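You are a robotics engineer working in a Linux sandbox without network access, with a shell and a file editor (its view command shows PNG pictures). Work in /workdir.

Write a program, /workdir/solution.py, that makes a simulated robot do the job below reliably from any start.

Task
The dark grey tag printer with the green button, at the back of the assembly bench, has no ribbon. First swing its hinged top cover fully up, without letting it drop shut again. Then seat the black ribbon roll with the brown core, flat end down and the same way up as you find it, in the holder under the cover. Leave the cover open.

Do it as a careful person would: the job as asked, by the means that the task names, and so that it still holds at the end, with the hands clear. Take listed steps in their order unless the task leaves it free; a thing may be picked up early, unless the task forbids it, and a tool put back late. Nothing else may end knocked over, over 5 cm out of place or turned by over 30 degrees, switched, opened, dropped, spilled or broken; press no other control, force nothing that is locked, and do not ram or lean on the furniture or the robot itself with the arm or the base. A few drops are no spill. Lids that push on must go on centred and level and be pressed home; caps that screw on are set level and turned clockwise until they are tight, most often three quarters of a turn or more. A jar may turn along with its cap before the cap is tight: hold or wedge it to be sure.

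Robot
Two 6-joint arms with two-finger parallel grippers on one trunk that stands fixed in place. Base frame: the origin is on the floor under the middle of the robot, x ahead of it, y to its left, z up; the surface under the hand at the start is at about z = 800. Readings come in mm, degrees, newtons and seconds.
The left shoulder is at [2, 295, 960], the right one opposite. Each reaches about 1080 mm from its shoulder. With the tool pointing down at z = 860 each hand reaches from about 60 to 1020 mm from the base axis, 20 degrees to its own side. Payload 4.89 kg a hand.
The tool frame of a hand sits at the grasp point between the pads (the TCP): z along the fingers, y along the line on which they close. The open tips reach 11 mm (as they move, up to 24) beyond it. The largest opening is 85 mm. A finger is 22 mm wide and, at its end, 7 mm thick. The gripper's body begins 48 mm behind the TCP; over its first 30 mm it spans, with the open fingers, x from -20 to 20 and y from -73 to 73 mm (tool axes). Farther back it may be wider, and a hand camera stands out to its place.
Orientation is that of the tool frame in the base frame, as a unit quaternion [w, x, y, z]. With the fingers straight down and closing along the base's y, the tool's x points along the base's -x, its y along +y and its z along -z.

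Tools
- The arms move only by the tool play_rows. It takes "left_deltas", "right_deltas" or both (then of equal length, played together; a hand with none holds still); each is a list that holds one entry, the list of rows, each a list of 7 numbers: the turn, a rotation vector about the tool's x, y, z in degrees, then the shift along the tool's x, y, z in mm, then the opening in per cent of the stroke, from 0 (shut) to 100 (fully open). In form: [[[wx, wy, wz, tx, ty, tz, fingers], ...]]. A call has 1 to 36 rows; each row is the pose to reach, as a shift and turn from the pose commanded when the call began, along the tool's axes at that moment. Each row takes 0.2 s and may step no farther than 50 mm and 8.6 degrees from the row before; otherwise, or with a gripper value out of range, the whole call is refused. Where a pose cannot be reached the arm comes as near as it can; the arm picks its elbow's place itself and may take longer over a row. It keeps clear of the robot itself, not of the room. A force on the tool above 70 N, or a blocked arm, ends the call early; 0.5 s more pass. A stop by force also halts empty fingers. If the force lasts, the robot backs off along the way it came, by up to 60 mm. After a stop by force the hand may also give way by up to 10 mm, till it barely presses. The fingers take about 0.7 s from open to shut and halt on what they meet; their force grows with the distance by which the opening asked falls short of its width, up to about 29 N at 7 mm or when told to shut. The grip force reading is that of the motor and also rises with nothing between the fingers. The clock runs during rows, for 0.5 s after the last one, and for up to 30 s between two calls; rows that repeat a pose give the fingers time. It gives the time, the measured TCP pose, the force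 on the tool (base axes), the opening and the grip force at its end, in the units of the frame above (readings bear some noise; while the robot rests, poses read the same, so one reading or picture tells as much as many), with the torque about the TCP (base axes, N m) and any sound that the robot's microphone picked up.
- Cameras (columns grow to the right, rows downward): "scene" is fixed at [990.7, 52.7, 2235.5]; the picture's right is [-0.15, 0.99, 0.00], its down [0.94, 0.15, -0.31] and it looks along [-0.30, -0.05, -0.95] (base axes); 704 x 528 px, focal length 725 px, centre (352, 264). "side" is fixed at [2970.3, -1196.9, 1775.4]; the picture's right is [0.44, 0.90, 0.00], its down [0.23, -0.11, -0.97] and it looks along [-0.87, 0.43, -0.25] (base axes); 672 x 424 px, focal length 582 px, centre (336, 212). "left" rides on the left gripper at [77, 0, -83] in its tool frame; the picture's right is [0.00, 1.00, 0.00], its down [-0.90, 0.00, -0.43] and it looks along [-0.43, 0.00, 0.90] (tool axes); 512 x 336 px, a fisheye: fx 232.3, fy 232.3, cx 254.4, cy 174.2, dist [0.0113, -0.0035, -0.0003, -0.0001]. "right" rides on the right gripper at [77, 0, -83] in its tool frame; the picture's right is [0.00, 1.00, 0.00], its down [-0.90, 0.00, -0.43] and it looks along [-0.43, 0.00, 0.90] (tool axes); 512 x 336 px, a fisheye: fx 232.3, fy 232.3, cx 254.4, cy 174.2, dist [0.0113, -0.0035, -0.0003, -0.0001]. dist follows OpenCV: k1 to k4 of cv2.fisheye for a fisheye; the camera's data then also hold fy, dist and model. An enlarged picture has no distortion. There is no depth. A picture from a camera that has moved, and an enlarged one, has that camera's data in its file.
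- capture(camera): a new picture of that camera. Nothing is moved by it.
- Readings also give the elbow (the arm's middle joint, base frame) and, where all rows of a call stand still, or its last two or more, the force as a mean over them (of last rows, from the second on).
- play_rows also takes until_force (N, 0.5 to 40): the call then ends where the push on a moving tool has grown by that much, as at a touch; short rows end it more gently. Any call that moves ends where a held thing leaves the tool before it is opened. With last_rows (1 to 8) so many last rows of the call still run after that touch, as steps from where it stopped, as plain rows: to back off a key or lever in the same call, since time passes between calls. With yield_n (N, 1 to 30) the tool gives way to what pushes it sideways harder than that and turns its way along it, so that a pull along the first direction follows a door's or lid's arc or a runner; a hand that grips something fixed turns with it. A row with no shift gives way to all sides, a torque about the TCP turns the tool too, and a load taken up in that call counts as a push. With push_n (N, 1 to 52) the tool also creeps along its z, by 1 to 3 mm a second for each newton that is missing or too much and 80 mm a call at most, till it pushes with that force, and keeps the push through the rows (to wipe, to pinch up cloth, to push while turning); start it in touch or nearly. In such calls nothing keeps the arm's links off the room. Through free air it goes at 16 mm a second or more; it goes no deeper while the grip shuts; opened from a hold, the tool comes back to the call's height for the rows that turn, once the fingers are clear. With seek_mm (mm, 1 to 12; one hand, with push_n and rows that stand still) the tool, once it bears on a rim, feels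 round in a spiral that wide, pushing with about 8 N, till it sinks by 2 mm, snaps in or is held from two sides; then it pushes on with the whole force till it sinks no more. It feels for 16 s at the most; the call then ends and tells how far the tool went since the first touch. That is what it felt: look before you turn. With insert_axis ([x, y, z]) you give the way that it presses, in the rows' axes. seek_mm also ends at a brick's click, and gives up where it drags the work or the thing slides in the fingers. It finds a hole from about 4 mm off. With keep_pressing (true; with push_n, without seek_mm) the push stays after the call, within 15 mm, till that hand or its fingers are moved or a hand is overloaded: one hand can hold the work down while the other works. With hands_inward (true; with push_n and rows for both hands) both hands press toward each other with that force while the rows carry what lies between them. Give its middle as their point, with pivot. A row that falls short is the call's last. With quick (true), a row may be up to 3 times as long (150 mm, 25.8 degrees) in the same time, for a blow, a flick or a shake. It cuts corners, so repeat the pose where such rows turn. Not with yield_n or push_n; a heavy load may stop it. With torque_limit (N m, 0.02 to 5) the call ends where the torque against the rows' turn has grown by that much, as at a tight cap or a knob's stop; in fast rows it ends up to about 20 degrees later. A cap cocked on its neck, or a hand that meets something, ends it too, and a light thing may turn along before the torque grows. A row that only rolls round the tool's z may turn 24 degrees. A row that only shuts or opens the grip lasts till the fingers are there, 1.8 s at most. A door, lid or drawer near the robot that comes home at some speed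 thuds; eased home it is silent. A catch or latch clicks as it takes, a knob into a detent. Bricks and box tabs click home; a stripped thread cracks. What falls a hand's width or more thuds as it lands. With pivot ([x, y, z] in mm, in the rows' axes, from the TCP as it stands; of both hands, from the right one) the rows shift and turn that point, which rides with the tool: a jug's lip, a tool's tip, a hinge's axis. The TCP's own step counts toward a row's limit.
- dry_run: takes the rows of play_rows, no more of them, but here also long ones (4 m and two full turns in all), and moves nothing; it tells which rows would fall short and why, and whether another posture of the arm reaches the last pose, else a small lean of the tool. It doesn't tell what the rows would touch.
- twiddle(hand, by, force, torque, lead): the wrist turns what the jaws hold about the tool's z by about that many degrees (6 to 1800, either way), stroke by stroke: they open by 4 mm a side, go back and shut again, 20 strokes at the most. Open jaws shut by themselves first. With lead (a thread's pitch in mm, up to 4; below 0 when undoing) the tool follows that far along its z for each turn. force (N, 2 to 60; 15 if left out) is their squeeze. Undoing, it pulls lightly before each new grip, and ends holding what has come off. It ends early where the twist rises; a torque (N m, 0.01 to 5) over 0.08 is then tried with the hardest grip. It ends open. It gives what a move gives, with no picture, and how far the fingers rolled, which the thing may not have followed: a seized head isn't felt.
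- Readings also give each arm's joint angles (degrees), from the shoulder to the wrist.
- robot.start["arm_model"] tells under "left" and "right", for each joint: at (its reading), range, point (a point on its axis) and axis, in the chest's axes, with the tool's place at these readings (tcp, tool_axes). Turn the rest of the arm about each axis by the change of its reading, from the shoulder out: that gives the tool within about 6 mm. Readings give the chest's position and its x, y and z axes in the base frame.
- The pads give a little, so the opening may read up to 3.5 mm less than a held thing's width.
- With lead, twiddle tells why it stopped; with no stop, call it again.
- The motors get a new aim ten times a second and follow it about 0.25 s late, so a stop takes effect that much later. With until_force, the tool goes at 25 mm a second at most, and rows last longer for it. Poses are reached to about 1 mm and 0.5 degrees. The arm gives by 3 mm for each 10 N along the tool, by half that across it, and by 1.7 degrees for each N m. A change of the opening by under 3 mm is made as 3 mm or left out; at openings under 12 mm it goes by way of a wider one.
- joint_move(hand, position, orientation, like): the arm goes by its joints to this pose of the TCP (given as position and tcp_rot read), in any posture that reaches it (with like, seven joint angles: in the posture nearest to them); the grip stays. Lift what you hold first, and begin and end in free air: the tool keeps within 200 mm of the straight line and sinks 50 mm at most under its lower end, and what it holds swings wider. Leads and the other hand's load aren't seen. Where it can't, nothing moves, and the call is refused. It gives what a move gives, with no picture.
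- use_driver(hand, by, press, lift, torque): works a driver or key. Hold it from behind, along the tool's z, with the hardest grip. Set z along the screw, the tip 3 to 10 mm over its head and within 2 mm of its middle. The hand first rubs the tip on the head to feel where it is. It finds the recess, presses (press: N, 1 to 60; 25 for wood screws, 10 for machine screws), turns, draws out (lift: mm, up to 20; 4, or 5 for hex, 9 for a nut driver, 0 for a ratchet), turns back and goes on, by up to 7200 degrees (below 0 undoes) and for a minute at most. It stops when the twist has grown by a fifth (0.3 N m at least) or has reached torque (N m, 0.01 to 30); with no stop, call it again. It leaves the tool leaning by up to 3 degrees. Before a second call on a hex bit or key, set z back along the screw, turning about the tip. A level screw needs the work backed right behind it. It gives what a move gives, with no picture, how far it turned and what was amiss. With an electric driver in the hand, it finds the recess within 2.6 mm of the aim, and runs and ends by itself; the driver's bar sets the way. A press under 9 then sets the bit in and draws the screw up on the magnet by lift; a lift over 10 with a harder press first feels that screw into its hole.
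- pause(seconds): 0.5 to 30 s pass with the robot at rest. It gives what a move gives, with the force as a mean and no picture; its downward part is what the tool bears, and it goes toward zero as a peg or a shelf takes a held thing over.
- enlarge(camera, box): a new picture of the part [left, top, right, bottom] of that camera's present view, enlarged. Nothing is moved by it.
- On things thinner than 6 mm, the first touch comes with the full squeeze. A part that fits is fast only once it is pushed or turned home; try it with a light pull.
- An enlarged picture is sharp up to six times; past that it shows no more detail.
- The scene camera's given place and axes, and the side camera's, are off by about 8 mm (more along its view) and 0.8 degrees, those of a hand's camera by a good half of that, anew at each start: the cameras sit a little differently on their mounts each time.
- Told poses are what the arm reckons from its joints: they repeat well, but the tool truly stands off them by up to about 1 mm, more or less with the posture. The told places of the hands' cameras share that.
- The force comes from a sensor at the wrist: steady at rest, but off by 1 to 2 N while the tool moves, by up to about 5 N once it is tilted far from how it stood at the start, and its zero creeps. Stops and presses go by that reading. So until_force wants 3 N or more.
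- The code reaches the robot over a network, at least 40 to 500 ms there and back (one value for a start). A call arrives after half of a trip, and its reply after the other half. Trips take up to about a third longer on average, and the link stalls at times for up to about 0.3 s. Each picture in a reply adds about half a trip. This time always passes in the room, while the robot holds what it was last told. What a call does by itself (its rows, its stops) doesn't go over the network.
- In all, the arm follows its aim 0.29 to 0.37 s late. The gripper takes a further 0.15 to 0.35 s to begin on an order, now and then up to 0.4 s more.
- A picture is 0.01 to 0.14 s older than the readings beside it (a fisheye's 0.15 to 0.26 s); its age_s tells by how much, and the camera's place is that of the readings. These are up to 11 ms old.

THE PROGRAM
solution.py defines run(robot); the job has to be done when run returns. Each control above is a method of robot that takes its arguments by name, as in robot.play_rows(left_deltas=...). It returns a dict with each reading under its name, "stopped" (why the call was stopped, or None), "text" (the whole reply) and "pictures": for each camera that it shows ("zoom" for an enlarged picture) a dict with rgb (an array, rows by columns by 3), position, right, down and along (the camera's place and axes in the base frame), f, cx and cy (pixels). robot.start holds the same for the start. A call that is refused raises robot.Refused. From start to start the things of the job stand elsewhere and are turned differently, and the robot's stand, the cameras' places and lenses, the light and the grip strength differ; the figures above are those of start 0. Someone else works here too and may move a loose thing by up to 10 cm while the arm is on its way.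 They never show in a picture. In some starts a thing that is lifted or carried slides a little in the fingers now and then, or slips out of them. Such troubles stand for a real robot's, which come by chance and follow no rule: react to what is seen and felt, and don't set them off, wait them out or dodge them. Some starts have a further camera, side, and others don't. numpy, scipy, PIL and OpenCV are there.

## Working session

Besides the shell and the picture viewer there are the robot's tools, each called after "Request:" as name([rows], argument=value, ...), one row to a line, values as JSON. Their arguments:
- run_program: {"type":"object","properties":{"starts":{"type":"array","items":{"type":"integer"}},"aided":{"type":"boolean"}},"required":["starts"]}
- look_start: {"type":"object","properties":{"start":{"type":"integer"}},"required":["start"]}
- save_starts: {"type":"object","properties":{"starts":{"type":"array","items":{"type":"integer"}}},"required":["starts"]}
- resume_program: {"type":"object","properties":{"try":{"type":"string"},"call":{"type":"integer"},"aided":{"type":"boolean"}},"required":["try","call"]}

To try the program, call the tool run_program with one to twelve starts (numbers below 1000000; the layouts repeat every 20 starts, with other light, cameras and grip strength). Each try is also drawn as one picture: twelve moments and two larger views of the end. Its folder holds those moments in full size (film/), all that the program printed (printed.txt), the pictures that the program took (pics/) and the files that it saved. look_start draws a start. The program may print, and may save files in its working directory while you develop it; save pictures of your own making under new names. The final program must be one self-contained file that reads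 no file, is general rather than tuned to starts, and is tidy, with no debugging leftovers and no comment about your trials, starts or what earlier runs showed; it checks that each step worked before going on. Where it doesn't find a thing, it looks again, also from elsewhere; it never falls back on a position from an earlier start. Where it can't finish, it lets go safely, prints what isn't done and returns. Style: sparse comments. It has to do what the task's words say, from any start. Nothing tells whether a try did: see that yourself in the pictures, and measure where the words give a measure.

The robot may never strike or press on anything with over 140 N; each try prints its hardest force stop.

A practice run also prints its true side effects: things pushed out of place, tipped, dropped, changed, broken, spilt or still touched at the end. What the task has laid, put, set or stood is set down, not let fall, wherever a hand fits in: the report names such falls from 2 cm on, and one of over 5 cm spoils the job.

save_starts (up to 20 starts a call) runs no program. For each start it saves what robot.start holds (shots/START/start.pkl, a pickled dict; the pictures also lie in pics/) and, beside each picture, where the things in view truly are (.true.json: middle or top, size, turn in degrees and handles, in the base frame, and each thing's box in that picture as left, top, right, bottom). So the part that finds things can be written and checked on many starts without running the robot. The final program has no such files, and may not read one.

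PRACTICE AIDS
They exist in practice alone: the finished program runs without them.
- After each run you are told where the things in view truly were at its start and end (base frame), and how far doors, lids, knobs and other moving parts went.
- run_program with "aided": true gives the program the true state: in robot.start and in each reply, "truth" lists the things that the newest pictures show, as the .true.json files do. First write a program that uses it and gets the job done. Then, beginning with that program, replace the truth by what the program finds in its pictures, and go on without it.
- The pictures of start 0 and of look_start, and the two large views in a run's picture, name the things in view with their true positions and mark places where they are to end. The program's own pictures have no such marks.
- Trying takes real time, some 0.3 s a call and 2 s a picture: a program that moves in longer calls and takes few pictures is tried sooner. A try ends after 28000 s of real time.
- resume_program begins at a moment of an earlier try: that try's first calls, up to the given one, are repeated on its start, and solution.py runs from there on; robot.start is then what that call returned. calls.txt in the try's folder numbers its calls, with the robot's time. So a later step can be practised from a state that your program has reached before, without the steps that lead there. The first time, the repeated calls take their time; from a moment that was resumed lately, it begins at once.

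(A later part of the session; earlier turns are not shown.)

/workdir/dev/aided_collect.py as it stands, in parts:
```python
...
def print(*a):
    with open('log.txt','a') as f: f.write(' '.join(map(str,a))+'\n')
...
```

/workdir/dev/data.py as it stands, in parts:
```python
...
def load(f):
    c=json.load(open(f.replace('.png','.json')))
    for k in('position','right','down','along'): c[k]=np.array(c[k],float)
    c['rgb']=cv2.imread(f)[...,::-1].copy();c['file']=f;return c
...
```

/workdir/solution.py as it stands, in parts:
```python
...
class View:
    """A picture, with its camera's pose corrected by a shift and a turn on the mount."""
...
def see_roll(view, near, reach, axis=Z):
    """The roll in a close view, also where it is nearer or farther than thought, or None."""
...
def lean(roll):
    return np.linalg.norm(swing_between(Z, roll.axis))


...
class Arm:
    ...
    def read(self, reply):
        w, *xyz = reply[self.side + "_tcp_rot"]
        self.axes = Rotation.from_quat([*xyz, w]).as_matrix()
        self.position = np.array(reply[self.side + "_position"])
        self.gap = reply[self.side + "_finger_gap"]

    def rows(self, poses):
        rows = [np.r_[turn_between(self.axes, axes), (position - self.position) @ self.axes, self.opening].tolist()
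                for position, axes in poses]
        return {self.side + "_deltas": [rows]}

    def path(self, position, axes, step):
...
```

Request:
run_program(starts=[70004,123405,5006,999107,48208,3309,650010,77711,8812,410015,92317,260000])

```text
start 70004: the program ran to its end; ended at 116 s after 73 calls; force stops 0; side effects: none; picture: runs/021_start70004/film.png
truly, at the start (base frame, mm): tag printer lid middle [891.0, 25.0, 952.0], turned to -0.0 degrees (shut 0.0, open 100.0); ribbon roll middle [380.0, -229.0, 820.0], turned -169.0 degrees; sensor middle [559.0, 55.0, 812.0], turned -90.0 degrees; loaded housing middle [569.0, 185.0, 811.0], turned -90.0 degrees; circuit board middle [569.0, 185.0, 810.0], turned -90.0 degrees; control unit lid middle [593.0, -260.0, 832.0], turned to -0.0 degrees (shut 0.0, open 110.0); sensor middle [629.0, 55.0, 812.0], turned -94.0 degrees
truly, at the end (base frame, mm): tag printer lid middle [982.0, 25.0, 1032.0], turned to 100.0 degrees (shut 0.0, open 100.0); ribbon roll middle [895.0, 25.0, 923.0], turned -129.0 degrees; tag printer ribbon seat top [895.0, 25.0, 903.0], turned -90.0 degrees; counting scale tare button middle [767.0, 205.0, 852.0], slid to -0.0 (shut 0.0, open 5.0); loaded housing middle [569.0, 185.0, 811.0], turned -90.0 degrees; circuit board middle [569.0, 185.0, 810.0], turned -90.0 degrees; loaded housing middle [649.0, 185.0, 811.0], turned -87.0 degrees; circuit board middle [649.0, 185.0, 810.0], turned -87.0 degrees; counting scale power switch middle [765.0, 355.0, 856.0], turned to 0.0 degrees (shut 0.0, open 90.0); tray middle [609.0, 325.0, 811.0], turned -91.0 degrees; sensor middle [629.0, 55.0, 812.0], turned -94.0 degrees; sensor middle [559.0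, 55.0, 812.0], turned -90.0 degrees; cover middle [573.0, 327.0, 805.0], turned -89.0 degrees; cover middle [646.0, 323.0, 805.0], turned -89.0 degrees
truly, parts that move: tag printer lid turns from 0 (shut) to 100 (open) degrees: -0 at the start, -0 to 100 on the way, 100 at the end; control unit lid turns from 0 (shut) to 110 (open) degrees: -0 at the start, -0 to -0 on the way, -0 at the end; tag printer print button slides from 0 (shut) to 5 (open) mm: -0 at the start, -0 to -0 on the way, -0 at the end; tag printer power switch turns from 0 (shut) to 90 (open) degrees: 0 at the start, 0 to 0 on the way, 0 at the end; counting scale tare button slides from 0 (shut) to 5 (open) mm: -0 at the start, -0 to -0 on the way, -0 at the end; screwdriver charger power switch turns from 0 (shut) to 90 (open) degrees: 0 at the start, 0 to 0 on the way, 0 at the end; counting scale pan slides from -1 (shut) to 9 (open) mm: -0 at the start, -0 to -0 on the way, -0 at the end; control unit lid turns from 0 (shut) to 110 (open) degrees: -0 at the start, -0 to -0 on the way, -0 at the end
Done: the cover is open and the roll is seated.

start 123405: the program ran to its end; ended at 115 s after 73 calls; force stops 0; side effects: none; picture: runs/021_start123405/film.png
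truly, at the start (base frame, mm): tag printer lid middle [941.0, 25.0, 952.0], turned to -0.0 degrees (shut 0.0, open 100.0); ribbon roll middle [431.0, -225.0, 820.0], turned -39.0 degrees
truly, at the end (base frame, mm): tag printer lid middle [1032.0, 25.0, 1032.0], turned to 100.0 degrees (shut 0.0, open 100.0); ribbon roll middle [946.0, 26.0, 923.0], turned 1.0 degrees; tag printer ribbon seat top [945.0, 25.0, 903.0], turned -90.0 degrees; loaded housing middle [606.0, 185.0, 811.0], turned -87.0 degrees; circuit board middle [606.0, 185.0, 810.0], turned -87.0 degrees; loaded housing middle [526.0, 185.0, 811.0], turned -90.0 degrees; circuit board middle [526.0, 185.0, 810.0], turned -90.0 degrees; counting scale tare button middle [816.0, 205.0, 852.0], slid to -0.0 (shut 0.0, open 5.0); cover middle [603.0, 323.0, 805.0], turned -89.0 degrees; sensor middle [586.0, 55.0, 812.0], turned -94.0 degrees; tray middle [566.0, 325.0, 811.0], turned -91.0 degrees; cover middle [530.0, 327.0, 805.0], turned -89.0 degrees; sensor middle [516.0, 55.0, 812.0], turned -90.0 degrees
truly, parts that move: tag printer lid turns from 0 (shut) to 100 (open) degrees: -0 at the start, -0 to 100 on the way, 100 at the end; tag printer print button slides from 0 (shut) to 5 (open) mm: -0 at the start, -0 to -0 on the way, -0 at the end; tag printer power switch turns from 0 (shut) to 90 (open) degrees: 0 at the start, 0 to 0 on the way, 0 at the end; screwdriver charger power switch turns from 0 (shut) to 90 (open) degrees: 0 at the start, 0 to 0 on the way, 0 at the end; counting scale tare button slides from 0 (shut) to 5 (open) mm: -0 at the start, -0 to -0 on the way, -0 at the end; counting scale pan slides from -1 (shut) to 9 (open) mm: -0 at the start, -0 to -0 on the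 way, -0 at the end; control unit lid turns from 0 (shut) to 110 (open) degrees: -0 at the start, -0 to -0 on the way, -0 at the end; counting scale power switch turns from 0 (shut) to 90 (open) degrees: 0 at the start, 0 to 0 on the way, 0 at the end
Done: the cover is open and the roll is seated.

start 5006: the program ran to its end; ended at 139 s after 76 calls; force stops 0; side effects: none; picture: runs/021_start5006/film.png
truly, at the start (base frame, mm): tag printer lid middle [841.0, -25.0, 952.0], turned to -0.0 degrees (shut 0.0, open 100.0); ribbon roll middle [343.0, -117.0, 820.0], turned -1.0 degrees; control unit lid middle [538.0, -160.0, 832.0], turned to -0.0 degrees (shut 0.0, open 110.0); control unit lid middle [538.0, -310.0, 832.0], turned to -0.0 degrees (shut 0.0, open 110.0); control unit middle [539.0, -160.0, 815.0], turned -86.0 degrees; control unit middle [539.0, -310.0, 815.0], turned -93.0 degrees; screwdriver direction switch middle [902.0, -276.0, 1064.0], slid to -0.0 (shut 0.0, open 10.0); electric screwdriver middle [880.0, -278.0, 978.0], turned -90.0 degrees; tag printer power switch middle [728.0, -110.0, 860.0], turned to 0.0 degrees (shut 0.0, open 90.0); tag printer print button middle [800.0, -120.0, 902.0], slid to -0.0 (shut 0.0, open 5.0)
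truly, at the end (base frame, mm): tag printer lid middle [932.0, -25.0, 1032.0], turned to 100.0 degrees (shut 0.0, open 100.0); ribbon roll middle [846.0, -25.0, 923.0], turned 19.0 degrees; tag printer ribbon seat top [845.0, -25.0, 903.0], turned -90.0 degrees; screwdriver direction switch middle [902.0, -276.0, 1064.0], slid to -0.0 (shut 0.0, open 10.0); electric screwdriver middle [880.0, -278.0, 978.0], turned -90.0 degrees; tag printer print button middle [800.0, -120.0, 902.0], slid to -0.0 (shut 0.0, open 5.0); tag printer power switch middle [728.0, -110.0, 860.0], turned to 0.0 degrees (shut 0.0, open 90.0); control unit lid middle [538.0, -160.0, 832.0], turned to -0.0 degrees (shut 0.0, open 110.0); control unit lid middle [538.0, -310.0, 832.0], turned to -0.0 degrees (shut 0.0, open 110.0); screwdriver charger power switch middle [805.0, -255.0, 862.0], turned to 0.0 degrees (shut 0.0, open 90.0); control unit middle [539.0, -160.0, 815.0], turned -86.0 degrees; control unit middle [539.0, -310.0, 815.0], turned -93.0 degrees
truly, parts that move: tag printer lid turns from 0 (shut) to 100 (open) degrees: -0 at the start, -0 to 100 on the way, 100 at the end; control unit lid turns from 0 (shut) to 110 (open) degrees: -0 at the start, -0 to -0 on the way, -0 at the end; control unit lid turns from 0 (shut) to 110 (open) degrees: -0 at the start, -0 to -0 on the way, -0 at the end; screwdriver direction switch slides from 0 (shut) to 10 (open) mm: -0 at the start, -0 to -0 on the way, -0 at the end; tag printer power switch turns from 0 (shut) to 90 (open) degrees: 0 at the start, 0 to 0 on the way, 0 at the end; tag printer print button slides from 0 (shut) to 5 (open) mm: -0 at the start, -0 to -0 on the way, -0 at the end; screwdriver charger power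 switch turns from 0 (shut) to 90 (open) degrees: 0 at the start, 0 to 0 on the way, 0 at the end; counting scale tare button slides from 0 (shut) to 5 (open) mm: -0 at the start, -0 to -0 on the way, -0 at the end
Done: the cover is open and the roll is seated.

start 999107: the program ran to its end; ended at 131 s after 73 calls; force stops 0; side effects: none; picture: runs/021_start999107/film.png
truly, at the start (base frame, mm): tag printer lid middle [841.0, -25.0, 952.0], turned to -0.0 degrees (shut 0.0, open 100.0); ribbon roll middle [306.0, 81.0, 820.0], turned -49.0 degrees; control unit lid middle [465.0, -160.0, 832.0], turned to -0.0 degrees (shut 0.0, open 110.0); control unit lid middle [465.0, -310.0, 832.0], turned to -0.0 degrees (shut 0.0, open 110.0); control unit middle [465.0, -160.0, 815.0], turned -86.0 degrees; control unit middle [465.0, -310.0, 815.0], turned -93.0 degrees
truly, at the end (base frame, mm): tag printer lid middle [932.0, -25.0, 1032.0], turned to 100.0 degrees (shut 0.0, open 100.0); ribbon roll middle [846.0, -25.0, 923.0], turned -69.0 degrees; tag printer ribbon seat top [845.0, -25.0, 903.0], turned -90.0 degrees; screwdriver direction switch middle [902.0, -276.0, 1064.0], slid to -0.0 (shut 0.0, open 10.0); electric screwdriver middle [881.0, -278.0, 978.0], turned -90.0 degrees; tag printer print button middle [800.0, -120.0, 902.0], slid to -0.0 (shut 0.0, open 5.0); tag printer power switch middle [728.0, -110.0, 860.0], turned to 0.0 degrees (shut 0.0, open 90.0); control unit lid middle [465.0, -160.0, 832.0], turned to -0.0 degrees (shut 0.0, open 110.0); screwdriver charger power switch middle [805.0, -255.0, 862.0], turned to 0.0 degrees (shut 0.0, open 90.0); control unit lid middle [465.0, -310.0,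 832.0], turned to -0.0 degrees (shut 0.0, open 110.0); control unit middle [465.0, -160.0, 815.0], turned -86.0 degrees; control unit middle [465.0, -310.0, 815.0], turned -93.0 degrees
truly, parts that move: tag printer lid turns from 0 (shut) to 100 (open) degrees: -0 at the start, -0 to 100 on the way, 100 at the end; control unit lid turns from 0 (shut) to 110 (open) degrees: -0 at the start, -0 to -0 on the way, -0 at the end; control unit lid turns from 0 (shut) to 110 (open) degrees: -0 at the start, -0 to -0 on the way, -0 at the end; tag printer print button slides from 0 (shut) to 5 (open) mm: -0 at the start, -0 to -0 on the way, -0 at the end; tag printer power switch turns from 0 (shut) to 90 (open) degrees: 0 at the start, 0 to 0 on the way, 0 at the end; screwdriver direction switch slides from 0 (shut) to 10 (open) mm: -0 at the start, -0 to -0 on the way, -0 at the end; screwdriver charger power switch turns from 0 (shut) to 90 (open) degrees: 0 at the start, 0 to 0 on the way, 0 at the end; counting scale tare button slides from 0 (shut) to 5 (open) mm: -0 at the start, -0 to -0 on the way, -0 at the end
Done: the cover is open and the roll is seated.

start 48208: the program ran to its end; ended at 115 s after 73 calls; force stops 0; side effects: none; picture: runs/021_start48208/film.png
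truly, at the start (base frame, mm): tag printer lid middle [941.0, 25.0, 952.0], turned to -0.0 degrees (shut 0.0, open 100.0); ribbon roll middle [407.0, -7.0, 820.0], turned 121.0 degrees
truly, at the end (base frame, mm): tag printer lid middle [1032.0, 25.0, 1032.0], turned to 100.0 degrees (shut 0.0, open 100.0); ribbon roll middle [945.0, 25.0, 923.0], turned 122.0 degrees; tag printer ribbon seat top [945.0, 25.0, 903.0], turned -90.0 degrees; loaded housing middle [645.0, 152.0, 811.0], turned -90.0 degrees; circuit board middle [645.0, 152.0, 810.0], turned -90.0 degrees; counting scale tare button middle [817.0, 205.0, 852.0], slid to -0.0 (shut 0.0, open 5.0); cover middle [649.0, 294.0, 805.0], turned -89.0 degrees; tray middle [685.0, 292.0, 811.0], turned -91.0 degrees; loaded housing middle [725.0, 152.0, 811.0], turned -87.0 degrees; circuit board middle [725.0, 152.0, 810.0], turned -87.0 degrees; cover middle [722.0, 290.0, 805.0], turned -89.0 degrees; sensor middle [635.0, 22.0, 812.0], turned -90.0 degrees
truly, parts that move: tag printer lid turns from 0 (shut) to 100 (open) degrees: -0 at the start, -0 to 100 on the way, 100 at the end; tag printer print button slides from 0 (shut) to 5 (open) mm: -0 at the start, -0 to -0 on the way, -0 at the end; tag printer power switch turns from 0 (shut) to 90 (open) degrees: 0 at the start, 0 to 0 on the way, 0 at the end; screwdriver direction switch slides from 0 (shut) to 10 (open) mm: -0 at the start, -0 to -0 on the way, -0 at the end; screwdriver charger power switch turns from 0 (shut) to 90 (open) degrees: 0 at the start, 0 to 0 on the way, 0 at the end; control unit lid turns from 0 (shut) to 110 (open) degrees: -0 at the start, -0 to -0 on the way, -0 at the end; counting scale tare button slides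 from 0 (shut) to 5 (open) mm: -0 at the start, -0 to -0 on the way, -0 at the end; counting scale pan slides from -1 (shut) to 9 (open) mm: -0 at the start, -0 to -0 on the way, -0 at the end
Done: the cover is open and the roll is seated.

start 3309: the program ran to its end; ended at 118 s after 73 calls; force stops 0; side effects: none; picture: runs/021_start3309/film.png
truly, at the start (base frame, mm): tag printer lid middle [841.0, 25.0, 952.0], turned to -0.0 degrees (shut 0.0, open 100.0); ribbon roll middle [320.0, 53.0, 820.0], turned -28.0 degrees; control unit screw middle [456.0, -156.0, 841.0], slid to 0.0 (shut 0.0, open 6.0); control unit lid middle [453.0, -260.0, 832.0], turned to -0.0 degrees (shut 0.0, open 110.0); control unit lid middle [453.0, -110.0, 832.0], turned to -0.0 degrees (shut 0.0, open 110.0); control unit middle [453.0, -260.0, 815.0], turned -93.0 degrees; control unit middle [453.0, -110.0, 815.0], turned -86.0 degrees
truly, at the end (base frame, mm): tag printer lid middle [932.0, 25.0, 1032.0], turned to 100.0 degrees (shut 0.0, open 100.0); ribbon roll middle [845.0, 25.0, 923.0], turned -28.0 degrees; tag printer ribbon seat top [845.0, 25.0, 903.0], turned -90.0 degrees; counting scale tare button middle [716.0, 205.0, 852.0], slid to -0.0 (shut 0.0, open 5.0); counting scale power switch middle [715.0, 355.0, 856.0], turned to 0.0 degrees (shut 0.0, open 90.0); loaded housing middle [508.0, 185.0, 811.0], turned -87.0 degrees; circuit board middle [508.0, 185.0, 810.0], turned -87.0 degrees; counting scale pan middle [850.0, 280.0, 877.0], slid to -0.0 (shut -1.0, open 9.0); cover middle [505.0, 323.0, 805.0], turned -89.0 degrees; loaded housing middle [428.0, 185.0, 811.0], turned -90.0 degrees; sensor middle [488.0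, 55.0, 812.0], turned -94.0 degrees; circuit board middle [428.0, 185.0, 810.0], turned -90.0 degrees
truly, parts that move: tag printer lid turns from 0 (shut) to 100 (open) degrees: -0 at the start, -0 to 100 on the way, 100 at the end; control unit screw slides from 0 (shut) to 6 (open) mm: 0 at the start, 0 to 0 on the way, 0 at the end; control unit lid turns from 0 (shut) to 110 (open) degrees: -0 at the start, -0 to -0 on the way, -0 at the end; control unit lid turns from 0 (shut) to 110 (open) degrees: -0 at the start, -0 to -0 on the way, -0 at the end; tag printer print button slides from 0 (shut) to 5 (open) mm: -0 at the start, -0 to -0 on the way, -0 at the end; tag printer power switch turns from 0 (shut) to 90 (open) degrees: 0 at the start, 0 to 0 on the way, 0 at the end; screwdriver direction switch slides from 0 (shut) to 10 (open) mm: -0 at the start, -0 to -0 on the way, -0 at the end; counting scale tare button slides from 0 (shut) to 5 (open) mm: -0 at the start, -0 to -0 on the way, -0 at the end
Done: the cover is open and the roll is seated.

start 650010: the program ran to its end; ended at 120 s after 73 calls; force stops 0; side effects: none; picture: runs/021_start650010/film.png
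truly, at the start (base frame, mm): tag printer lid middle [891.0, 25.0, 952.0], turned to -0.0 degrees (shut 0.0, open 100.0); ribbon roll middle [337.0, -178.0, 820.0], turned -138.0 degrees; control unit lid middle [540.0, -260.0, 832.0], turned to -0.0 degrees (shut 0.0, open 110.0); control unit middle [541.0, -260.0, 815.0], turned -93.0 degrees; control unit lid middle [540.0, -110.0, 832.0], turned to -0.0 degrees (shut 0.0, open 110.0); bracket bush middle [600.0, -440.0, 823.0], slid to 0.0 (shut 0.0, open 8.0); control unit middle [541.0, -110.0, 815.0], turned -86.0 degrees
truly, at the end (base frame, mm): tag printer lid middle [982.0, 25.0, 1032.0], turned to 100.0 degrees (shut 0.0, open 100.0); ribbon roll middle [897.0, 26.0, 923.0], turned -118.0 degrees; tag printer ribbon seat top [895.0, 25.0, 903.0], turned -90.0 degrees; counting scale tare button middle [767.0, 205.0, 852.0], slid to -0.0 (shut 0.0, open 5.0); loaded housing middle [596.0, 185.0, 811.0], turned -87.0 degrees; circuit board middle [596.0, 185.0, 810.0], turned -87.0 degrees; loaded housing middle [516.0, 185.0, 811.0], turned -90.0 degrees; circuit board middle [516.0, 185.0, 810.0], turned -90.0 degrees; counting scale power switch middle [765.0, 355.0, 856.0], turned to 0.0 degrees (shut 0.0, open 90.0); cover middle [593.0, 323.0, 805.0], turned -89.0 degrees; sensor middle [576.0, 55.0, 812.0], turned -94.0 degrees; tray middle [556.0, 325.0, 811.0], turned -91.0 degrees; cover middle [520.0, 327.0, 805.0], turned -89.0 degrees; sensor middle [506.0, 55.0, 812.0], turned -90.0 degrees
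truly, parts that move: tag printer lid turns from 0 (shut) to 100 (open) degrees: -0 at the start, -0 to 100 on the way, 100 at the end; control unit lid turns from 0 (shut) to 110 (open) degrees: -0 at the start, -0 to -0 on the way, -0 at the end; control unit lid turns from 0 (shut) to 110 (open) degrees: -0 at the start, -0 to -0 on the way, -0 at the end; bracket bush slides from 0 (shut) to 8 (open) mm: 0 at the start, 0 to 0 on the way, 0 at the end; tag printer print button slides from 0 (shut) to 5 (open) mm: -0 at the start, -0 to -0 on the way, -0 at the end; tag printer power switch turns from 0 (shut) to 90 (open) degrees: 0 at the start, 0 to 0 on the way, 0 at the end; counting scale tare button slides from 0 (shut) to 5 (open) mm: -0 at the start, -0 to -0 on the way, -0 at the end; screwdriver charger power switch turns from 0 (shut) to 90 (open) degrees: 0 at the start, 0 to 0 on the way, 0 at the end
Done: the cover is open and the roll is seated.

start 77711: the program ran to its end; ended at 117 s after 73 calls; force stops 0; side effects: none; picture: runs/021_start77711/film.png
truly, at the start (base frame, mm): tag printer lid middle [941.0, 25.0, 952.0], turned to -0.0 degrees (shut 0.0, open 100.0); ribbon roll middle [420.0, -207.0, 820.0], turned -46.0 degrees
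truly, at the end (base frame, mm): tag printer lid middle [1032.0, 25.0, 1032.0], turned to 100.0 degrees (shut 0.0, open 100.0); ribbon roll middle [946.0, 24.0, 923.0], turned -6.0 degrees; tag printer ribbon seat top [945.0, 25.0, 903.0], turned -90.0 degrees; loaded housing middle [588.0, 185.0, 811.0], turned -90.0 degrees; circuit board middle [588.0, 185.0, 810.0], turned -90.0 degrees; loaded housing middle [668.0, 185.0, 811.0], turned -87.0 degrees; circuit board middle [668.0, 185.0, 810.0], turned -87.0 degrees; counting scale tare button middle [817.0, 205.0, 852.0], slid to -0.0 (shut 0.0, open 5.0); cover middle [592.0, 327.0, 805.0], turned -89.0 degrees; tray middle [628.0, 325.0, 811.0], turned -91.0 degrees; sensor middle [578.0, 55.0, 812.0], turned -90.0 degrees; sensor middle [648.0, 55.0, 812.0], turned -94.0 degrees; cover middle [665.0, 323.0, 805.0], turned -89.0 degrees; counting scale power switch middle [815.0, 355.0, 856.0], turned to 0.0 degrees (shut 0.0, open 90.0)
truly, parts that move: tag printer lid turns from 0 (shut) to 100 (open) degrees: -0 at the start, -0 to 100 on the way, 100 at the end; tag printer print button slides from 0 (shut) to 5 (open) mm: -0 at the start, -0 to -0 on the way, -0 at the end; tag printer power switch turns from 0 (shut) to 90 (open) degrees: 0 at the start, 0 to 0 on the way, 0 at the end; screwdriver charger power switch turns from 0 (shut) to 90 (open) degrees: 0 at the start, 0 to 0 on the way, 0 at the end; counting scale tare button slides from 0 (shut) to 5 (open) mm: -0 at the start, -0 to -0 on the way, -0 at the end; control unit lid turns from 0 (shut) to 110 (open) degrees: -0 at the start, -0 to -0 on the way, -0 at the end; counting scale pan slides from -1 (shut) to 9 (open) mm: -0 at the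 start, -0 to -0 on the way, -0 at the end; control unit lid turns from 0 (shut) to 110 (open) degrees: -0 at the start, -0 to -0 on the way, -0 at the end
Done: the cover is open and the roll is seated.

start 8812: the program ran to its end; ended at 148 s after 75 calls; force stops 0; side effects: none; picture: runs/021_start8812/film.png
truly, at the start (base frame, mm): tag printer lid middle [891.0, -25.0, 952.0], turned to -0.0 degrees (shut 0.0, open 100.0); ribbon roll middle [302.0, -191.0, 820.0], turned 170.0 degrees
truly, at the end (base frame, mm): tag printer lid middle [982.0, -25.0, 1032.0], turned to 100.0 degrees (shut 0.0, open 100.0); ribbon roll middle [896.0, -26.0, 923.0], turned -170.0 degrees; tag printer ribbon seat top [895.0, -25.0, 903.0], turned -90.0 degrees; screwdriver direction switch middle [952.0, -276.0, 1064.0], slid to -0.0 (shut 0.0, open 10.0); electric screwdriver middle [930.0, -278.0, 978.0], turned -90.0 degrees; control unit lid middle [489.0, -160.0, 832.0], turned to -0.0 degrees (shut 0.0, open 110.0); tag printer power switch middle [778.0, -110.0, 860.0], turned to 0.0 degrees (shut 0.0, open 90.0); tag printer print button middle [850.0, -120.0, 902.0], slid to -0.0 (shut 0.0, open 5.0); control unit lid middle [489.0, -310.0, 832.0], turned to -0.0 degrees (shut 0.0, open 110.0); control unit middle [490.0, -160.0, 815.0], turned -86.0 degrees; control unit middle [490.0, -310.0, 815.0], turned -93.0 degrees; screwdriver charger power switch middle [855.0, -255.0, 862.0], turned to 0.0 degrees (shut 0.0, open 90.0)
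truly, parts that move: tag printer lid turns from 0 (shut) to 100 (open) degrees: -0 at the start, -0 to 100 on the way, 100 at the end; tag printer print button slides from 0 (shut) to 5 (open) mm: -0 at the start, -0 to -0 on the way, -0 at the end; tag printer power switch turns from 0 (shut) to 90 (open) degrees: 0 at the start, 0 to 0 on the way, 0 at the end; screwdriver direction switch slides from 0 (shut) to 10 (open) mm: -0 at the start, -0 to -0 on the way, -0 at the end; screwdriver charger power switch turns from 0 (shut) to 90 (open) degrees: 0 at the start, 0 to 0 on the way, 0 at the end; counting scale tare button slides from 0 (shut) to 5 (open) mm: -0 at the start, -0 to -0 on the way, -0 at the end; counting scale pan slides from -1 (shut) to 9 (open) mm: -0 at the start, -0 to -0 on the way, -0 at the end; control unit lid turns from 0 (shut) to 110 (open) degrees: -0 at the start, -0 to -0 on the way, -0 at the end
Done: the cover is open and the roll is seated.

start 410015: the program ran to its end; ended at 150 s after 93 calls; force stops 0; side effects: none; picture: runs/021_start410015/film.png
truly, at the start (base frame, mm): tag printer lid middle [941.0, 25.0, 952.0], turned to -0.0 degrees (shut 0.0, open 100.0); ribbon roll middle [469.0, -57.0, 820.0], turned 169.0 degrees; control unit lid middle [596.0, -110.0, 832.0], turned to -0.0 degrees (shut 0.0, open 110.0); control unit lid middle [596.0, -260.0, 832.0], turned to -0.0 degrees (shut 0.0, open 110.0)
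truly, at the end (base frame, mm): tag printer lid middle [1032.0, 25.0, 1032.0], turned to 100.0 degrees (shut 0.0, open 100.0); ribbon roll middle [945.0, 25.0, 923.0], turned -170.0 degrees; tag printer ribbon seat top [945.0, 25.0, 903.0], turned -90.0 degrees; loaded housing middle [571.0, 185.0, 811.0], turned -90.0 degrees; circuit board middle [571.0, 185.0, 810.0], turned -90.0 degrees; loaded housing middle [651.0, 185.0, 811.0], turned -87.0 degrees; circuit board middle [651.0, 185.0, 810.0], turned -87.0 degrees; counting scale tare button middle [816.0, 205.0, 852.0], slid to -0.0 (shut 0.0, open 5.0); tray middle [611.0, 325.0, 811.0], turned -91.0 degrees; sensor middle [631.0, 55.0, 812.0], turned -94.0 degrees; sensor middle [561.0, 55.0, 812.0], turned -90.0 degrees; cover middle [575.0, 327.0, 805.0], turned -89.0 degrees; cover middle [648.0, 323.0, 805.0], turned -89.0 degrees; counting scale power switch middle [815.0, 355.0, 856.0], turned to 0.0 degrees (shut 0.0, open 90.0)
truly, parts that move: tag printer lid turns from 0 (shut) to 100 (open) degrees: -0 at the start, -0 to 100 on the way, 100 at the end; control unit lid turns from 0 (shut) to 110 (open) degrees: -0 at the start, -0 to -0 on the way, -0 at the end; control unit lid turns from 0 (shut) to 110 (open) degrees: -0 at the start, -0 to -0 on the way, -0 at the end; tag printer print button slides from 0 (shut) to 5 (open) mm: -0 at the start, -0 to -0 on the way, -0 at the end; tag printer power switch turns from 0 (shut) to 90 (open) degrees: 0 at the start, 0 to 0 on the way, 0 at the end; screwdriver direction switch slides from 0 (shut) to 10 (open) mm: -0 at the start, -0 to -0 on the way, -0 at the end; screwdriver charger power switch turns from 0 (shut) to 90 (open) degrees: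 0 at the start, 0 to 0 on the way, 0 at the end; counting scale tare button slides from 0 (shut) to 5 (open) mm: -0 at the start, -0 to -0 on the way, -0 at the end
Done: the cover is open and the roll is seated.

start 92317: the program ran to its end; ended at 147 s after 73 calls; force stops 0; side effects: none; picture: runs/021_start92317/film.png
truly, at the start (base frame, mm): tag printer lid middle [891.0, 75.0, 952.0], turned to -0.0 degrees (shut 0.0, open 100.0); ribbon roll middle [398.0, -182.0, 820.0], turned -82.0 degrees; control unit lid middle [535.0, -210.0, 832.0], turned to -0.0 degrees (shut 0.0, open 110.0); control unit lid middle [535.0, -60.0, 832.0], turned to -0.0 degrees (shut 0.0, open 110.0); control unit middle [536.0, -210.0, 815.0], turned -93.0 degrees
truly, at the end (base frame, mm): tag printer lid middle [982.0, 75.0, 1032.0], turned to 100.0 degrees (shut 0.0, open 100.0); ribbon roll middle [895.0, 74.0, 923.0], turned -42.0 degrees; tag printer ribbon seat top [895.0, 75.0, 903.0], turned -90.0 degrees; counting scale tare button middle [767.0, 255.0, 852.0], slid to -0.0 (shut 0.0, open 5.0); loaded housing middle [591.0, 235.0, 811.0], turned -87.0 degrees; circuit board middle [591.0, 235.0, 810.0], turned -87.0 degrees; sensor middle [571.0, 105.0, 812.0], turned -94.0 degrees; loaded housing middle [511.0, 235.0, 811.0], turned -90.0 degrees; circuit board middle [511.0, 235.0, 810.0], turned -90.0 degrees; sensor middle [501.0, 105.0, 812.0], turned -90.0 degrees; counting scale power switch middle [765.0, 405.0, 856.0], turned to 0.0 degrees (shut 0.0, open 90.0); cover middle [588.0, 373.0, 805.0], turned -89.0 degrees
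truly, parts that move: tag printer lid turns from 0 (shut) to 100 (open) degrees: -0 at the start, -0 to 100 on the way, 100 at the end; control unit lid turns from 0 (shut) to 110 (open) degrees: -0 at the start, -0 to -0 on the way, -0 at the end; control unit lid turns from 0 (shut) to 110 (open) degrees: -0 at the start, -0 to -0 on the way, -0 at the end; tag printer print button slides from 0 (shut) to 5 (open) mm: -0 at the start, -0 to -0 on the way, -0 at the end; tag printer power switch turns from 0 (shut) to 90 (open) degrees: 0 at the start, 0 to 0 on the way, 0 at the end; screwdriver direction switch slides from 0 (shut) to 10 (open) mm: -0 at the start, -0 to -0 on the way, -0 at the end; counting scale tare button slides from 0 (shut) to 5 (open) mm: -0 at the start, -0 to -0 on the way, -0 at the end; screwdriver charger power switch turns from 0 (shut) to 90 (open) degrees: 0 at the start, 0 to 0 on the way, 0 at the end
Done: the cover is open and the roll is seated.

start 260000: the program ran to its end; ended at 151 s after 83 calls; force stops 0; side effects: none; picture: runs/021_start260000/film.png
truly, at the start (base frame, mm): tag printer lid middle [891.0, 25.0, 952.0], turned to -0.0 degrees (shut 0.0, open 100.0); ribbon roll middle [491.0, 18.0, 820.0], turned -69.0 degrees
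truly, at the end (base frame, mm): tag printer lid middle [982.0, 25.0, 1032.0], turned to 100.0 degrees (shut 0.0, open 100.0); ribbon roll middle [895.0, 25.0, 923.0], turned -69.0 degrees; tag printer ribbon seat top [895.0, 25.0, 903.0], turned -90.0 degrees; counting scale tare button middle [766.0, 205.0, 852.0], slid to -0.0 (shut 0.0, open 5.0); loaded housing middle [595.0, 241.0, 811.0], turned -90.0 degrees; circuit board middle [595.0, 241.0, 810.0], turned -90.0 degrees; sensor middle [585.0, 111.0, 812.0], turned -90.0 degrees; loaded housing middle [675.0, 241.0, 811.0], turned -87.0 degrees; sensor middle [655.0, 111.0, 812.0], turned -94.0 degrees; circuit board middle [675.0, 241.0, 810.0], turned -87.0 degrees; counting scale power switch middle [765.0, 355.0, 856.0], turned to 0.0 degrees (shut 0.0, open 90.0); control unit screw middle [617.0, -8.0, 841.0], slid to 0.0 (shut 0.0, open 6.0)
truly, parts that move: tag printer lid turns from 0 (shut) to 100 (open) degrees: -0 at the start, -0 to 100 on the way, 100 at the end; tag printer print button slides from 0 (shut) to 5 (open) mm: -0 at the start, -0 to -0 on the way, -0 at the end; tag printer power switch turns from 0 (shut) to 90 (open) degrees: 0 at the start, 0 to 0 on the way, 0 at the end; screwdriver direction switch slides from 0 (shut) to 10 (open) mm: -0 at the start, -0 to -0 on the way, -0 at the end; control unit screw slides from 0 (shut) to 6 (open) mm: 0 at the start, 0 to 6 on the way, 0 at the end; control unit lid turns from 0 (shut) to 110 (open) degrees: -0 at the start, -0 to -0 on the way, -0 at the end; screwdriver charger power switch turns from 0 (shut) to 90 (open) degrees: 0 at the start, 0 to 0 on the way, 0 at the end; counting scale tare button slides from 0 (shut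) to 5 (open) mm: -0 at the start, -0 to -0 on the way, -0 at the end
Done: the cover is open and the roll is seated.
```

View /workdir/runs/021_start410015/film.png

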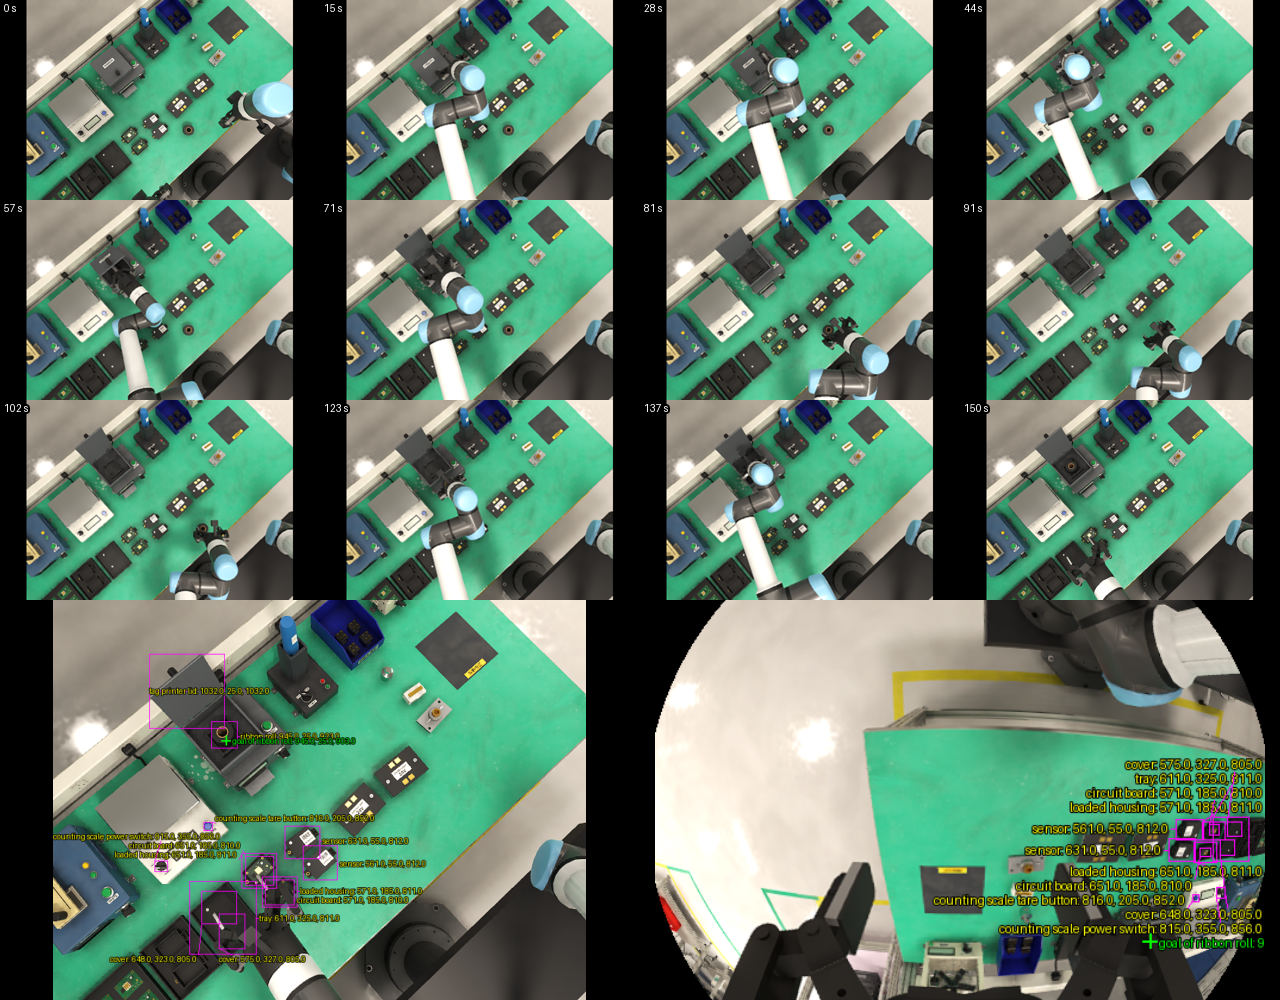

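```bash
cd /workdir; sed -n 32,95p runs/021_start410015/calls.txt | awk '{printf "%s:%s ", $1,$4}'; echo; ls runs/021_start410015 runs/021_start410015/pics; cmp solution.py dev/sol_final_v3.py && echo same; grep -n "open(\|import\|#" solution.py; python3 - <<'E'
import json,glob
for s in (0,2,17):
    for f in sorted(glob.glob(f'/workdir/shots/{s}/**/*.true.json',recursive=True)):
        d=json.load(open(f))
        items=d if isinstance(d,list) else d.get('things',d)
        print(s,f.split('/')[-1],[ {k:v for k,v in t.items() if k!='box'} for t in items if 'control unit screw' in json.dumps(t)][:4] if isinstance(items,list) else list(items)[:5])
        break
E
```

```text
32:play_rows 33:play_rows 34:capture 35:dry_run 36:play_rows 37:pause 38:enlarge 39:dry_run 40:dry_run 41:play_rows 42:pause 43:enlarge 44:play_rows 45:pause 46:enlarge 47:play_rows 48:pause 49:enlarge 50:dry_run 51:play_rows 52:pause 53:enlarge 54:play_rows 55:pause 56:enlarge 57:play_rows 58:pause 59:enlarge 60:dry_run 61:play_rows 62:pause 63:enlarge 64:play_rows 65:pause 66:enlarge 67:play_rows 68:pause 69:enlarge 70:play_rows 71:play_rows 72:play_rows 73:play_rows 74:play_rows 75:pause 76:enlarge 77:play_rows 78:pause 79:enlarge 80:play_rows 81:pause 82:enlarge 83:play_rows 84:play_rows 85:play_rows 86:dry_run 87:play_rows 88:pause 89:enlarge 90:play_rows 91:pause 92:enlarge 93:play_rows 
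runs/021_start410015:
calls.txt
film
film.png
pics
printed.txt
solution.py

runs/021_start410015/pics:
000_left.json
000_left.png
000_right.json
000_right.png
000_scene.json
000_scene.png
000_side.json
000_side.png
005_zoom.json
005_zoom.png
009_zoom.json
009_zoom.png
013_zoom.json
013_zoom.png
017_zoom.json
017_zoom.png
030_zoom.json
030_zoom.png
042_zoom.json
042_zoom.png
045_scene.json
045_scene.png
049_zoom.json
049_zoom.png
055_zoom.json
055_zoom.png
059_zoom.json
059_zoom.png
062_zoom.json
062_zoom.png
067_zoom.json
067_zoom.png
071_zoom.json
071_zoom.png
074_zoom.json
074_zoom.png
079_zoom.json
079_zoom.png
083_zoom.json
083_zoom.png
086_zoom.json
086_zoom.png
095_zoom.json
095_zoom.png
099_zoom.json
099_zoom.png
102_zoom.json
102_zoom.png
110_zoom.json
110_zoom.png
114_zoom.json
114_zoom.png
same
2:from collections import namedtuple
4:import cv2
5:import numpy as np
6:from scipy.ndimage import gaussian_filter1d, maximum_filter
7:from scipy.optimize import least_squares
8:from scipy.spatial.transform import Rotation
15:# The printer, in mm from the middle of the holder's floor: x toward the hinge, y to the left.
21:# Its RIBBON label, PRINT label and display: middle, direction of the short side, size.
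29:# The holder is too far away for a hand that points straight down.
319:        # The wrist can make half a turn only one way round.
0 000_left.true.json []
2 000_left.true.json []
17 000_left.true.json []
```

```bash
cd /workdir/dev; cat > chk.py <<'E'
import sys,json,glob,os
sys.path.insert(0,'/workdir')
import numpy as np
from PIL import Image, ImageDraw
import solution as S
d='/workdir/runs/021_start410015/pics/'
names=['049','055','059','062','067','071','074','079','083','086']
sheet=Image.new('RGB',(5*300,2*300))
near=np.array([469,-57,840.])
for k,n in enumerate(names):
    p=json.load(open(d+n+'_zoom.json')); im=Image.open(d+n+'_zoom.png').convert('RGB'); p['rgb']=np.array(im)
    r=S.see_roll(S.View(p),near,150)
    print(n,np.round(p['position']), None if r is None else (r.top.round(1), round(S.lean(r),1)))
    if r is not None: near=r.top
    t=im.resize((300,300)); ImageDraw.Draw(t).text((4,4),n,fill='yellow'); sheet.paste(t,(k%5*300,k//5*300))
sheet.save('chk_410015.png')
E
python3 chk.py; rm -rf /workdir/__pycache__
```

```text
049 [ 507.  -54. 1162.] (array([469.2, -53. , 838. ]), np.float64(0.5))
055 [ 490.  -59. 1061.] (array([468.4, -53.1, 838.4]), np.float64(0.4))
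059 [490. -58. 979.] None
062 [ 490.  -58. 1062.] (array([ 425.9, -111.3,  837.7]), np.float64(0.7))
067 [ 444. -130. 1062.] (array([ 428.8, -111.9,  838.6]), np.float64(1.0))
071 [ 442. -130. 1007.] (array([ 428.3, -111.6,  838.1]), np.float64(0.4))
074 [ 442. -130. 1063.] (array([ 428.7, -111.8,  838.6]), np.float64(1.1))
079 [ 447. -123. 1062.] (array([ 427.5, -111.3,  838.3]), np.float64(0.7))
083 [ 446. -123.  980.] (array([ 427. , -111.3,  838. ]), np.float64(0.5))
086 [ 447. -123.  950.] (array([ 426.5, -111.4,  837.9]), np.float64(0.4))
```

View /workdir/dev/chk_410015.png

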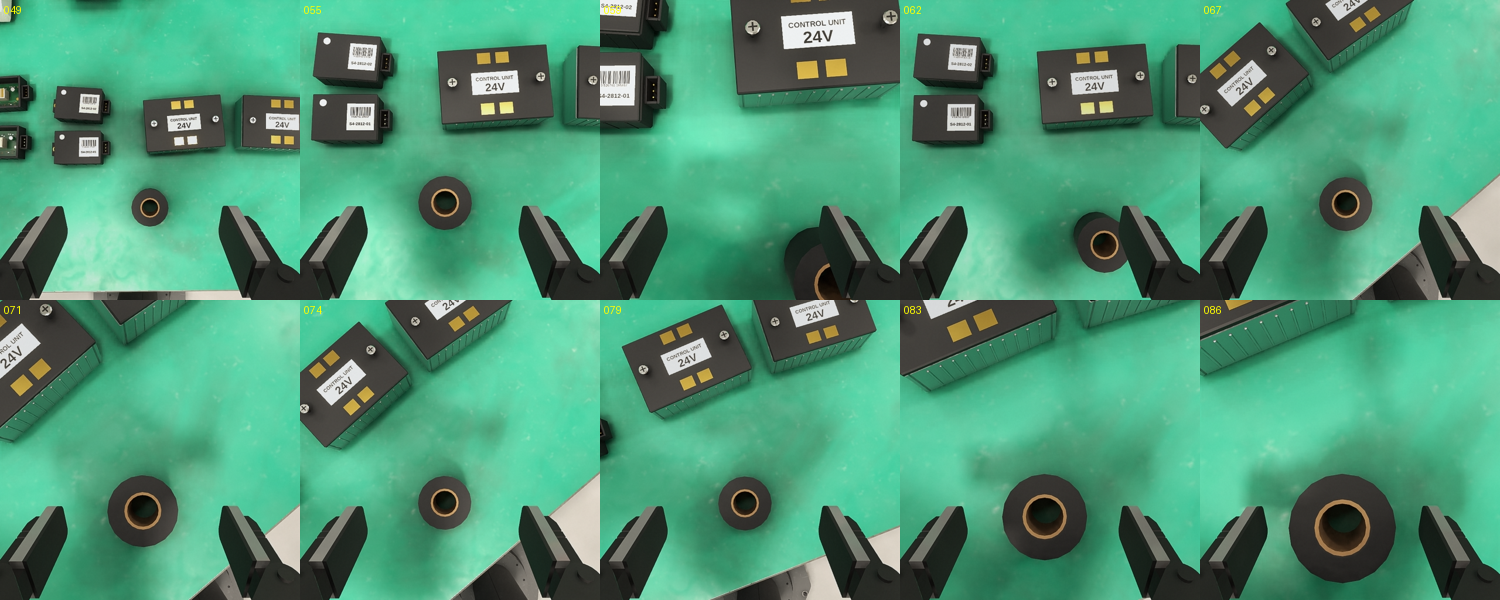

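```bash
cd /workdir/dev; cat dbg.py; cp ../solution.py sol_final_v3.py; python3 - <<'E'
s=open('/workdir/dev/sol_final_v3.py').read()
s+='''

def run(robot):
    left = Arm(robot, "left")
    print(left.position, robot.start["left_joint angles"], robot.start["left_elbow"])
    target = left.position - 82 * Z
    poses = left.path(target, left.axes, 35)
    print("DRY", robot.dry_run(**left.rows(poses))["text"])
    print("DRY1", robot.dry_run(**left.rows([(left.position, left.axes), (target, left.axes), (target - 28 * Z, left.axes)]))["text"])
    reply = robot.play_rows(**left.rows(poses))
    print("PLAY", reply["stopped"], reply["text"])
'''
open('/workdir/solution.py','w').write(s)
E
```

```text
import numpy as np
np.set_printoptions(precision=1,suppress=True,linewidth=200)
_T={}
def log(*a):
    with open('log.txt','a') as f: f.write(' '.join(f'{x:.2f}' if isinstance(x,(float,np.floating)) else str(x) for x in a)+'\n')
def keep_truth(r):
    _T['t']=r.get('truth',[])
def truth_text():
    for t in _T.get('t',[]):
        if t['name']=='ribbon roll': return f"TRUE {t['centre']} tilt {t.get('tilt')}"
    return ''
def log_move(arm,r,goal):
    log('t',r['time'],arm.side[0],arm.position,'err',arm.position-goal,'F',r[arm.side+'_contact_force'],'gap',arm.gap,(r['stopped'] or '')[:110],r.get('heard') or '','SHORT' if 'reach' in r['text'] else '')
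```

Request:
resume_program(try="021_start410015", call=52)

```text
start 410015: the program ran to its end; ended at 97 s after 3 calls; force stops 0; side effects: none; picture: runs/022_start410015/film.png
truly, at the start (base frame, mm): tag printer lid middle [941.0, 25.0, 952.0], turned to -0.0 degrees (shut 0.0, open 100.0); ribbon roll middle [469.0, -57.0, 820.0], turned 169.0 degrees; control unit lid middle [596.0, -110.0, 832.0], turned to -0.0 degrees (shut 0.0, open 110.0); control unit lid middle [596.0, -260.0, 832.0], turned to -0.0 degrees (shut 0.0, open 110.0)
truly, at the end (base frame, mm): tag printer lid middle [1032.0, 25.0, 1032.0], turned to 100.0 degrees (shut 0.0, open 100.0); ribbon roll middle [426.0, -115.0, 820.0], turned 169.0 degrees; tag printer ribbon seat top [945.0, 25.0, 903.0], turned -90.0 degrees; control unit lid middle [596.0, -110.0, 832.0], turned to -0.0 degrees (shut 0.0, open 110.0); control unit middle [596.0, -110.0, 815.0], turned -86.0 degrees; sensor middle [561.0, 55.0, 812.0], turned -90.0 degrees; control unit lid middle [596.0, -260.0, 832.0], turned to -0.0 degrees (shut 0.0, open 110.0); control unit middle [596.0, -260.0, 815.0], turned -93.0 degrees; sensor middle [631.0, 55.0, 812.0], turned -94.0 degrees; loaded housing middle [571.0, 185.0, 811.0], turned -90.0 degrees; circuit board middle [571.0, 185.0, 810.0], turned -90.0 degrees; loaded housing middle [651.0, 185.0, 811.0], turned -87.0 degrees; circuit board middle [651.0, 185.0, 810.0], turned -87.0 degrees; bracket bush middle [650.0, -440.0, 823.0], slid to 0.0 (shut 0.0, open 8.0); bracket middle [650.0, -440.0, 811.0], turned -85.0 degrees; tag printer power switch middle [828.0, -60.0, 860.0], turned to 0.0 degrees (shut 0.0, open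 90.0)
truly, parts that move: tag printer lid turns from 0 (shut) to 100 (open) degrees: -0 at the start, -0 to 100 on the way, 100 at the end; control unit lid turns from 0 (shut) to 110 (open) degrees: -0 at the start, -0 to -0 on the way, -0 at the end; control unit lid turns from 0 (shut) to 110 (open) degrees: -0 at the start, -0 to -0 on the way, -0 at the end; tag printer print button slides from 0 (shut) to 5 (open) mm: -0 at the start, -0 to -0 on the way, -0 at the end; tag printer power switch turns from 0 (shut) to 90 (open) degrees: 0 at the start, 0 to 0 on the way, 0 at the end; screwdriver direction switch slides from 0 (shut) to 10 (open) mm: -0 at the start, -0 to -0 on the way, -0 at the end; screwdriver charger power switch turns from 0 (shut) to 90 (open) degrees: 0 at the start, 0 to 0 on the way, 0 at the end; counting scale tare button slides from 0 (shut) to 5 (open) mm: -0 at the start, -0 to -0 on the way, -0 at the end
[ 424.2 -113.7  950.9] [44.8, 17.7, 0.0, 112.8, 160.3, 92.7, -175.2] [146.8, 323.9, 1365.0]
DRY every row is in reach
DRY1 every row is in reach
PLAY None time: 97.0
left_position: [423.3, -114.5, 868.4]
left_tcp_rot: [0.087, 0.91, -0.325, 0.244]
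left_contact_force: [-0.6, 1.0, 3.8]
left_wrist_torque: [0.1, 0.06, -0.08]
left_finger_gap: 85.0
left_gripper_force: 0.0
left_joint angles: [44.9, 26.6, 0.0, 116.1, 172.5, 92.8, -175.1]
left_elbow: [190.0, 281.0, 1340.0]
right_position: [330.2, -600.0, 1250.0]
right_tcp_rot: [0.001, 0.001, 1.0, 0.0]
right_contact_force: [0.4, 0.3, 1.0]
right_wrist_torque: [-0.05, 0.06, 0.0]
right_finger_gap: 85.0
right_gripper_force: 0.1
right_joint angles: [-58.2, -23.6, 0.0, 92.3, 68.8, 89.9, -58.1]
right_elbow: [-23.9, -272.2, 1349.0]
left joints allow a turn about the tool's z of: [0.0, -350.0]
chest position: [0.0, 0.0, 960.0]
chest axes: [[1.0, 0.0, -0.0001], [0.0, 1.0, 0.0], [0.0001, 0.0, 1.0]]
```

```bash
cd /workdir; tail -12 solution.py | head -3; cat > solution.py <<'E'
def run(robot):
    print("STOPPED", robot.start.get("stopped"))
    print(robot.start.get("text"))
E
ls -l dev/sol_final_v3.py runs/021_start410015/solution.py; cmp dev/sol_final_v3.py runs/021_start410015/solution.py && echo "saved copy equals the tested file"
```

```text
        print(f"Not done: {undone} ({trouble}).")


-rw-r--r-- 1 agent agent 27531 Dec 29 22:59 dev/sol_final_v3.py
-rw-r--r-- 1 agent agent 27531 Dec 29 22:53 runs/021_start410015/solution.py
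saved copy equals the tested file
```

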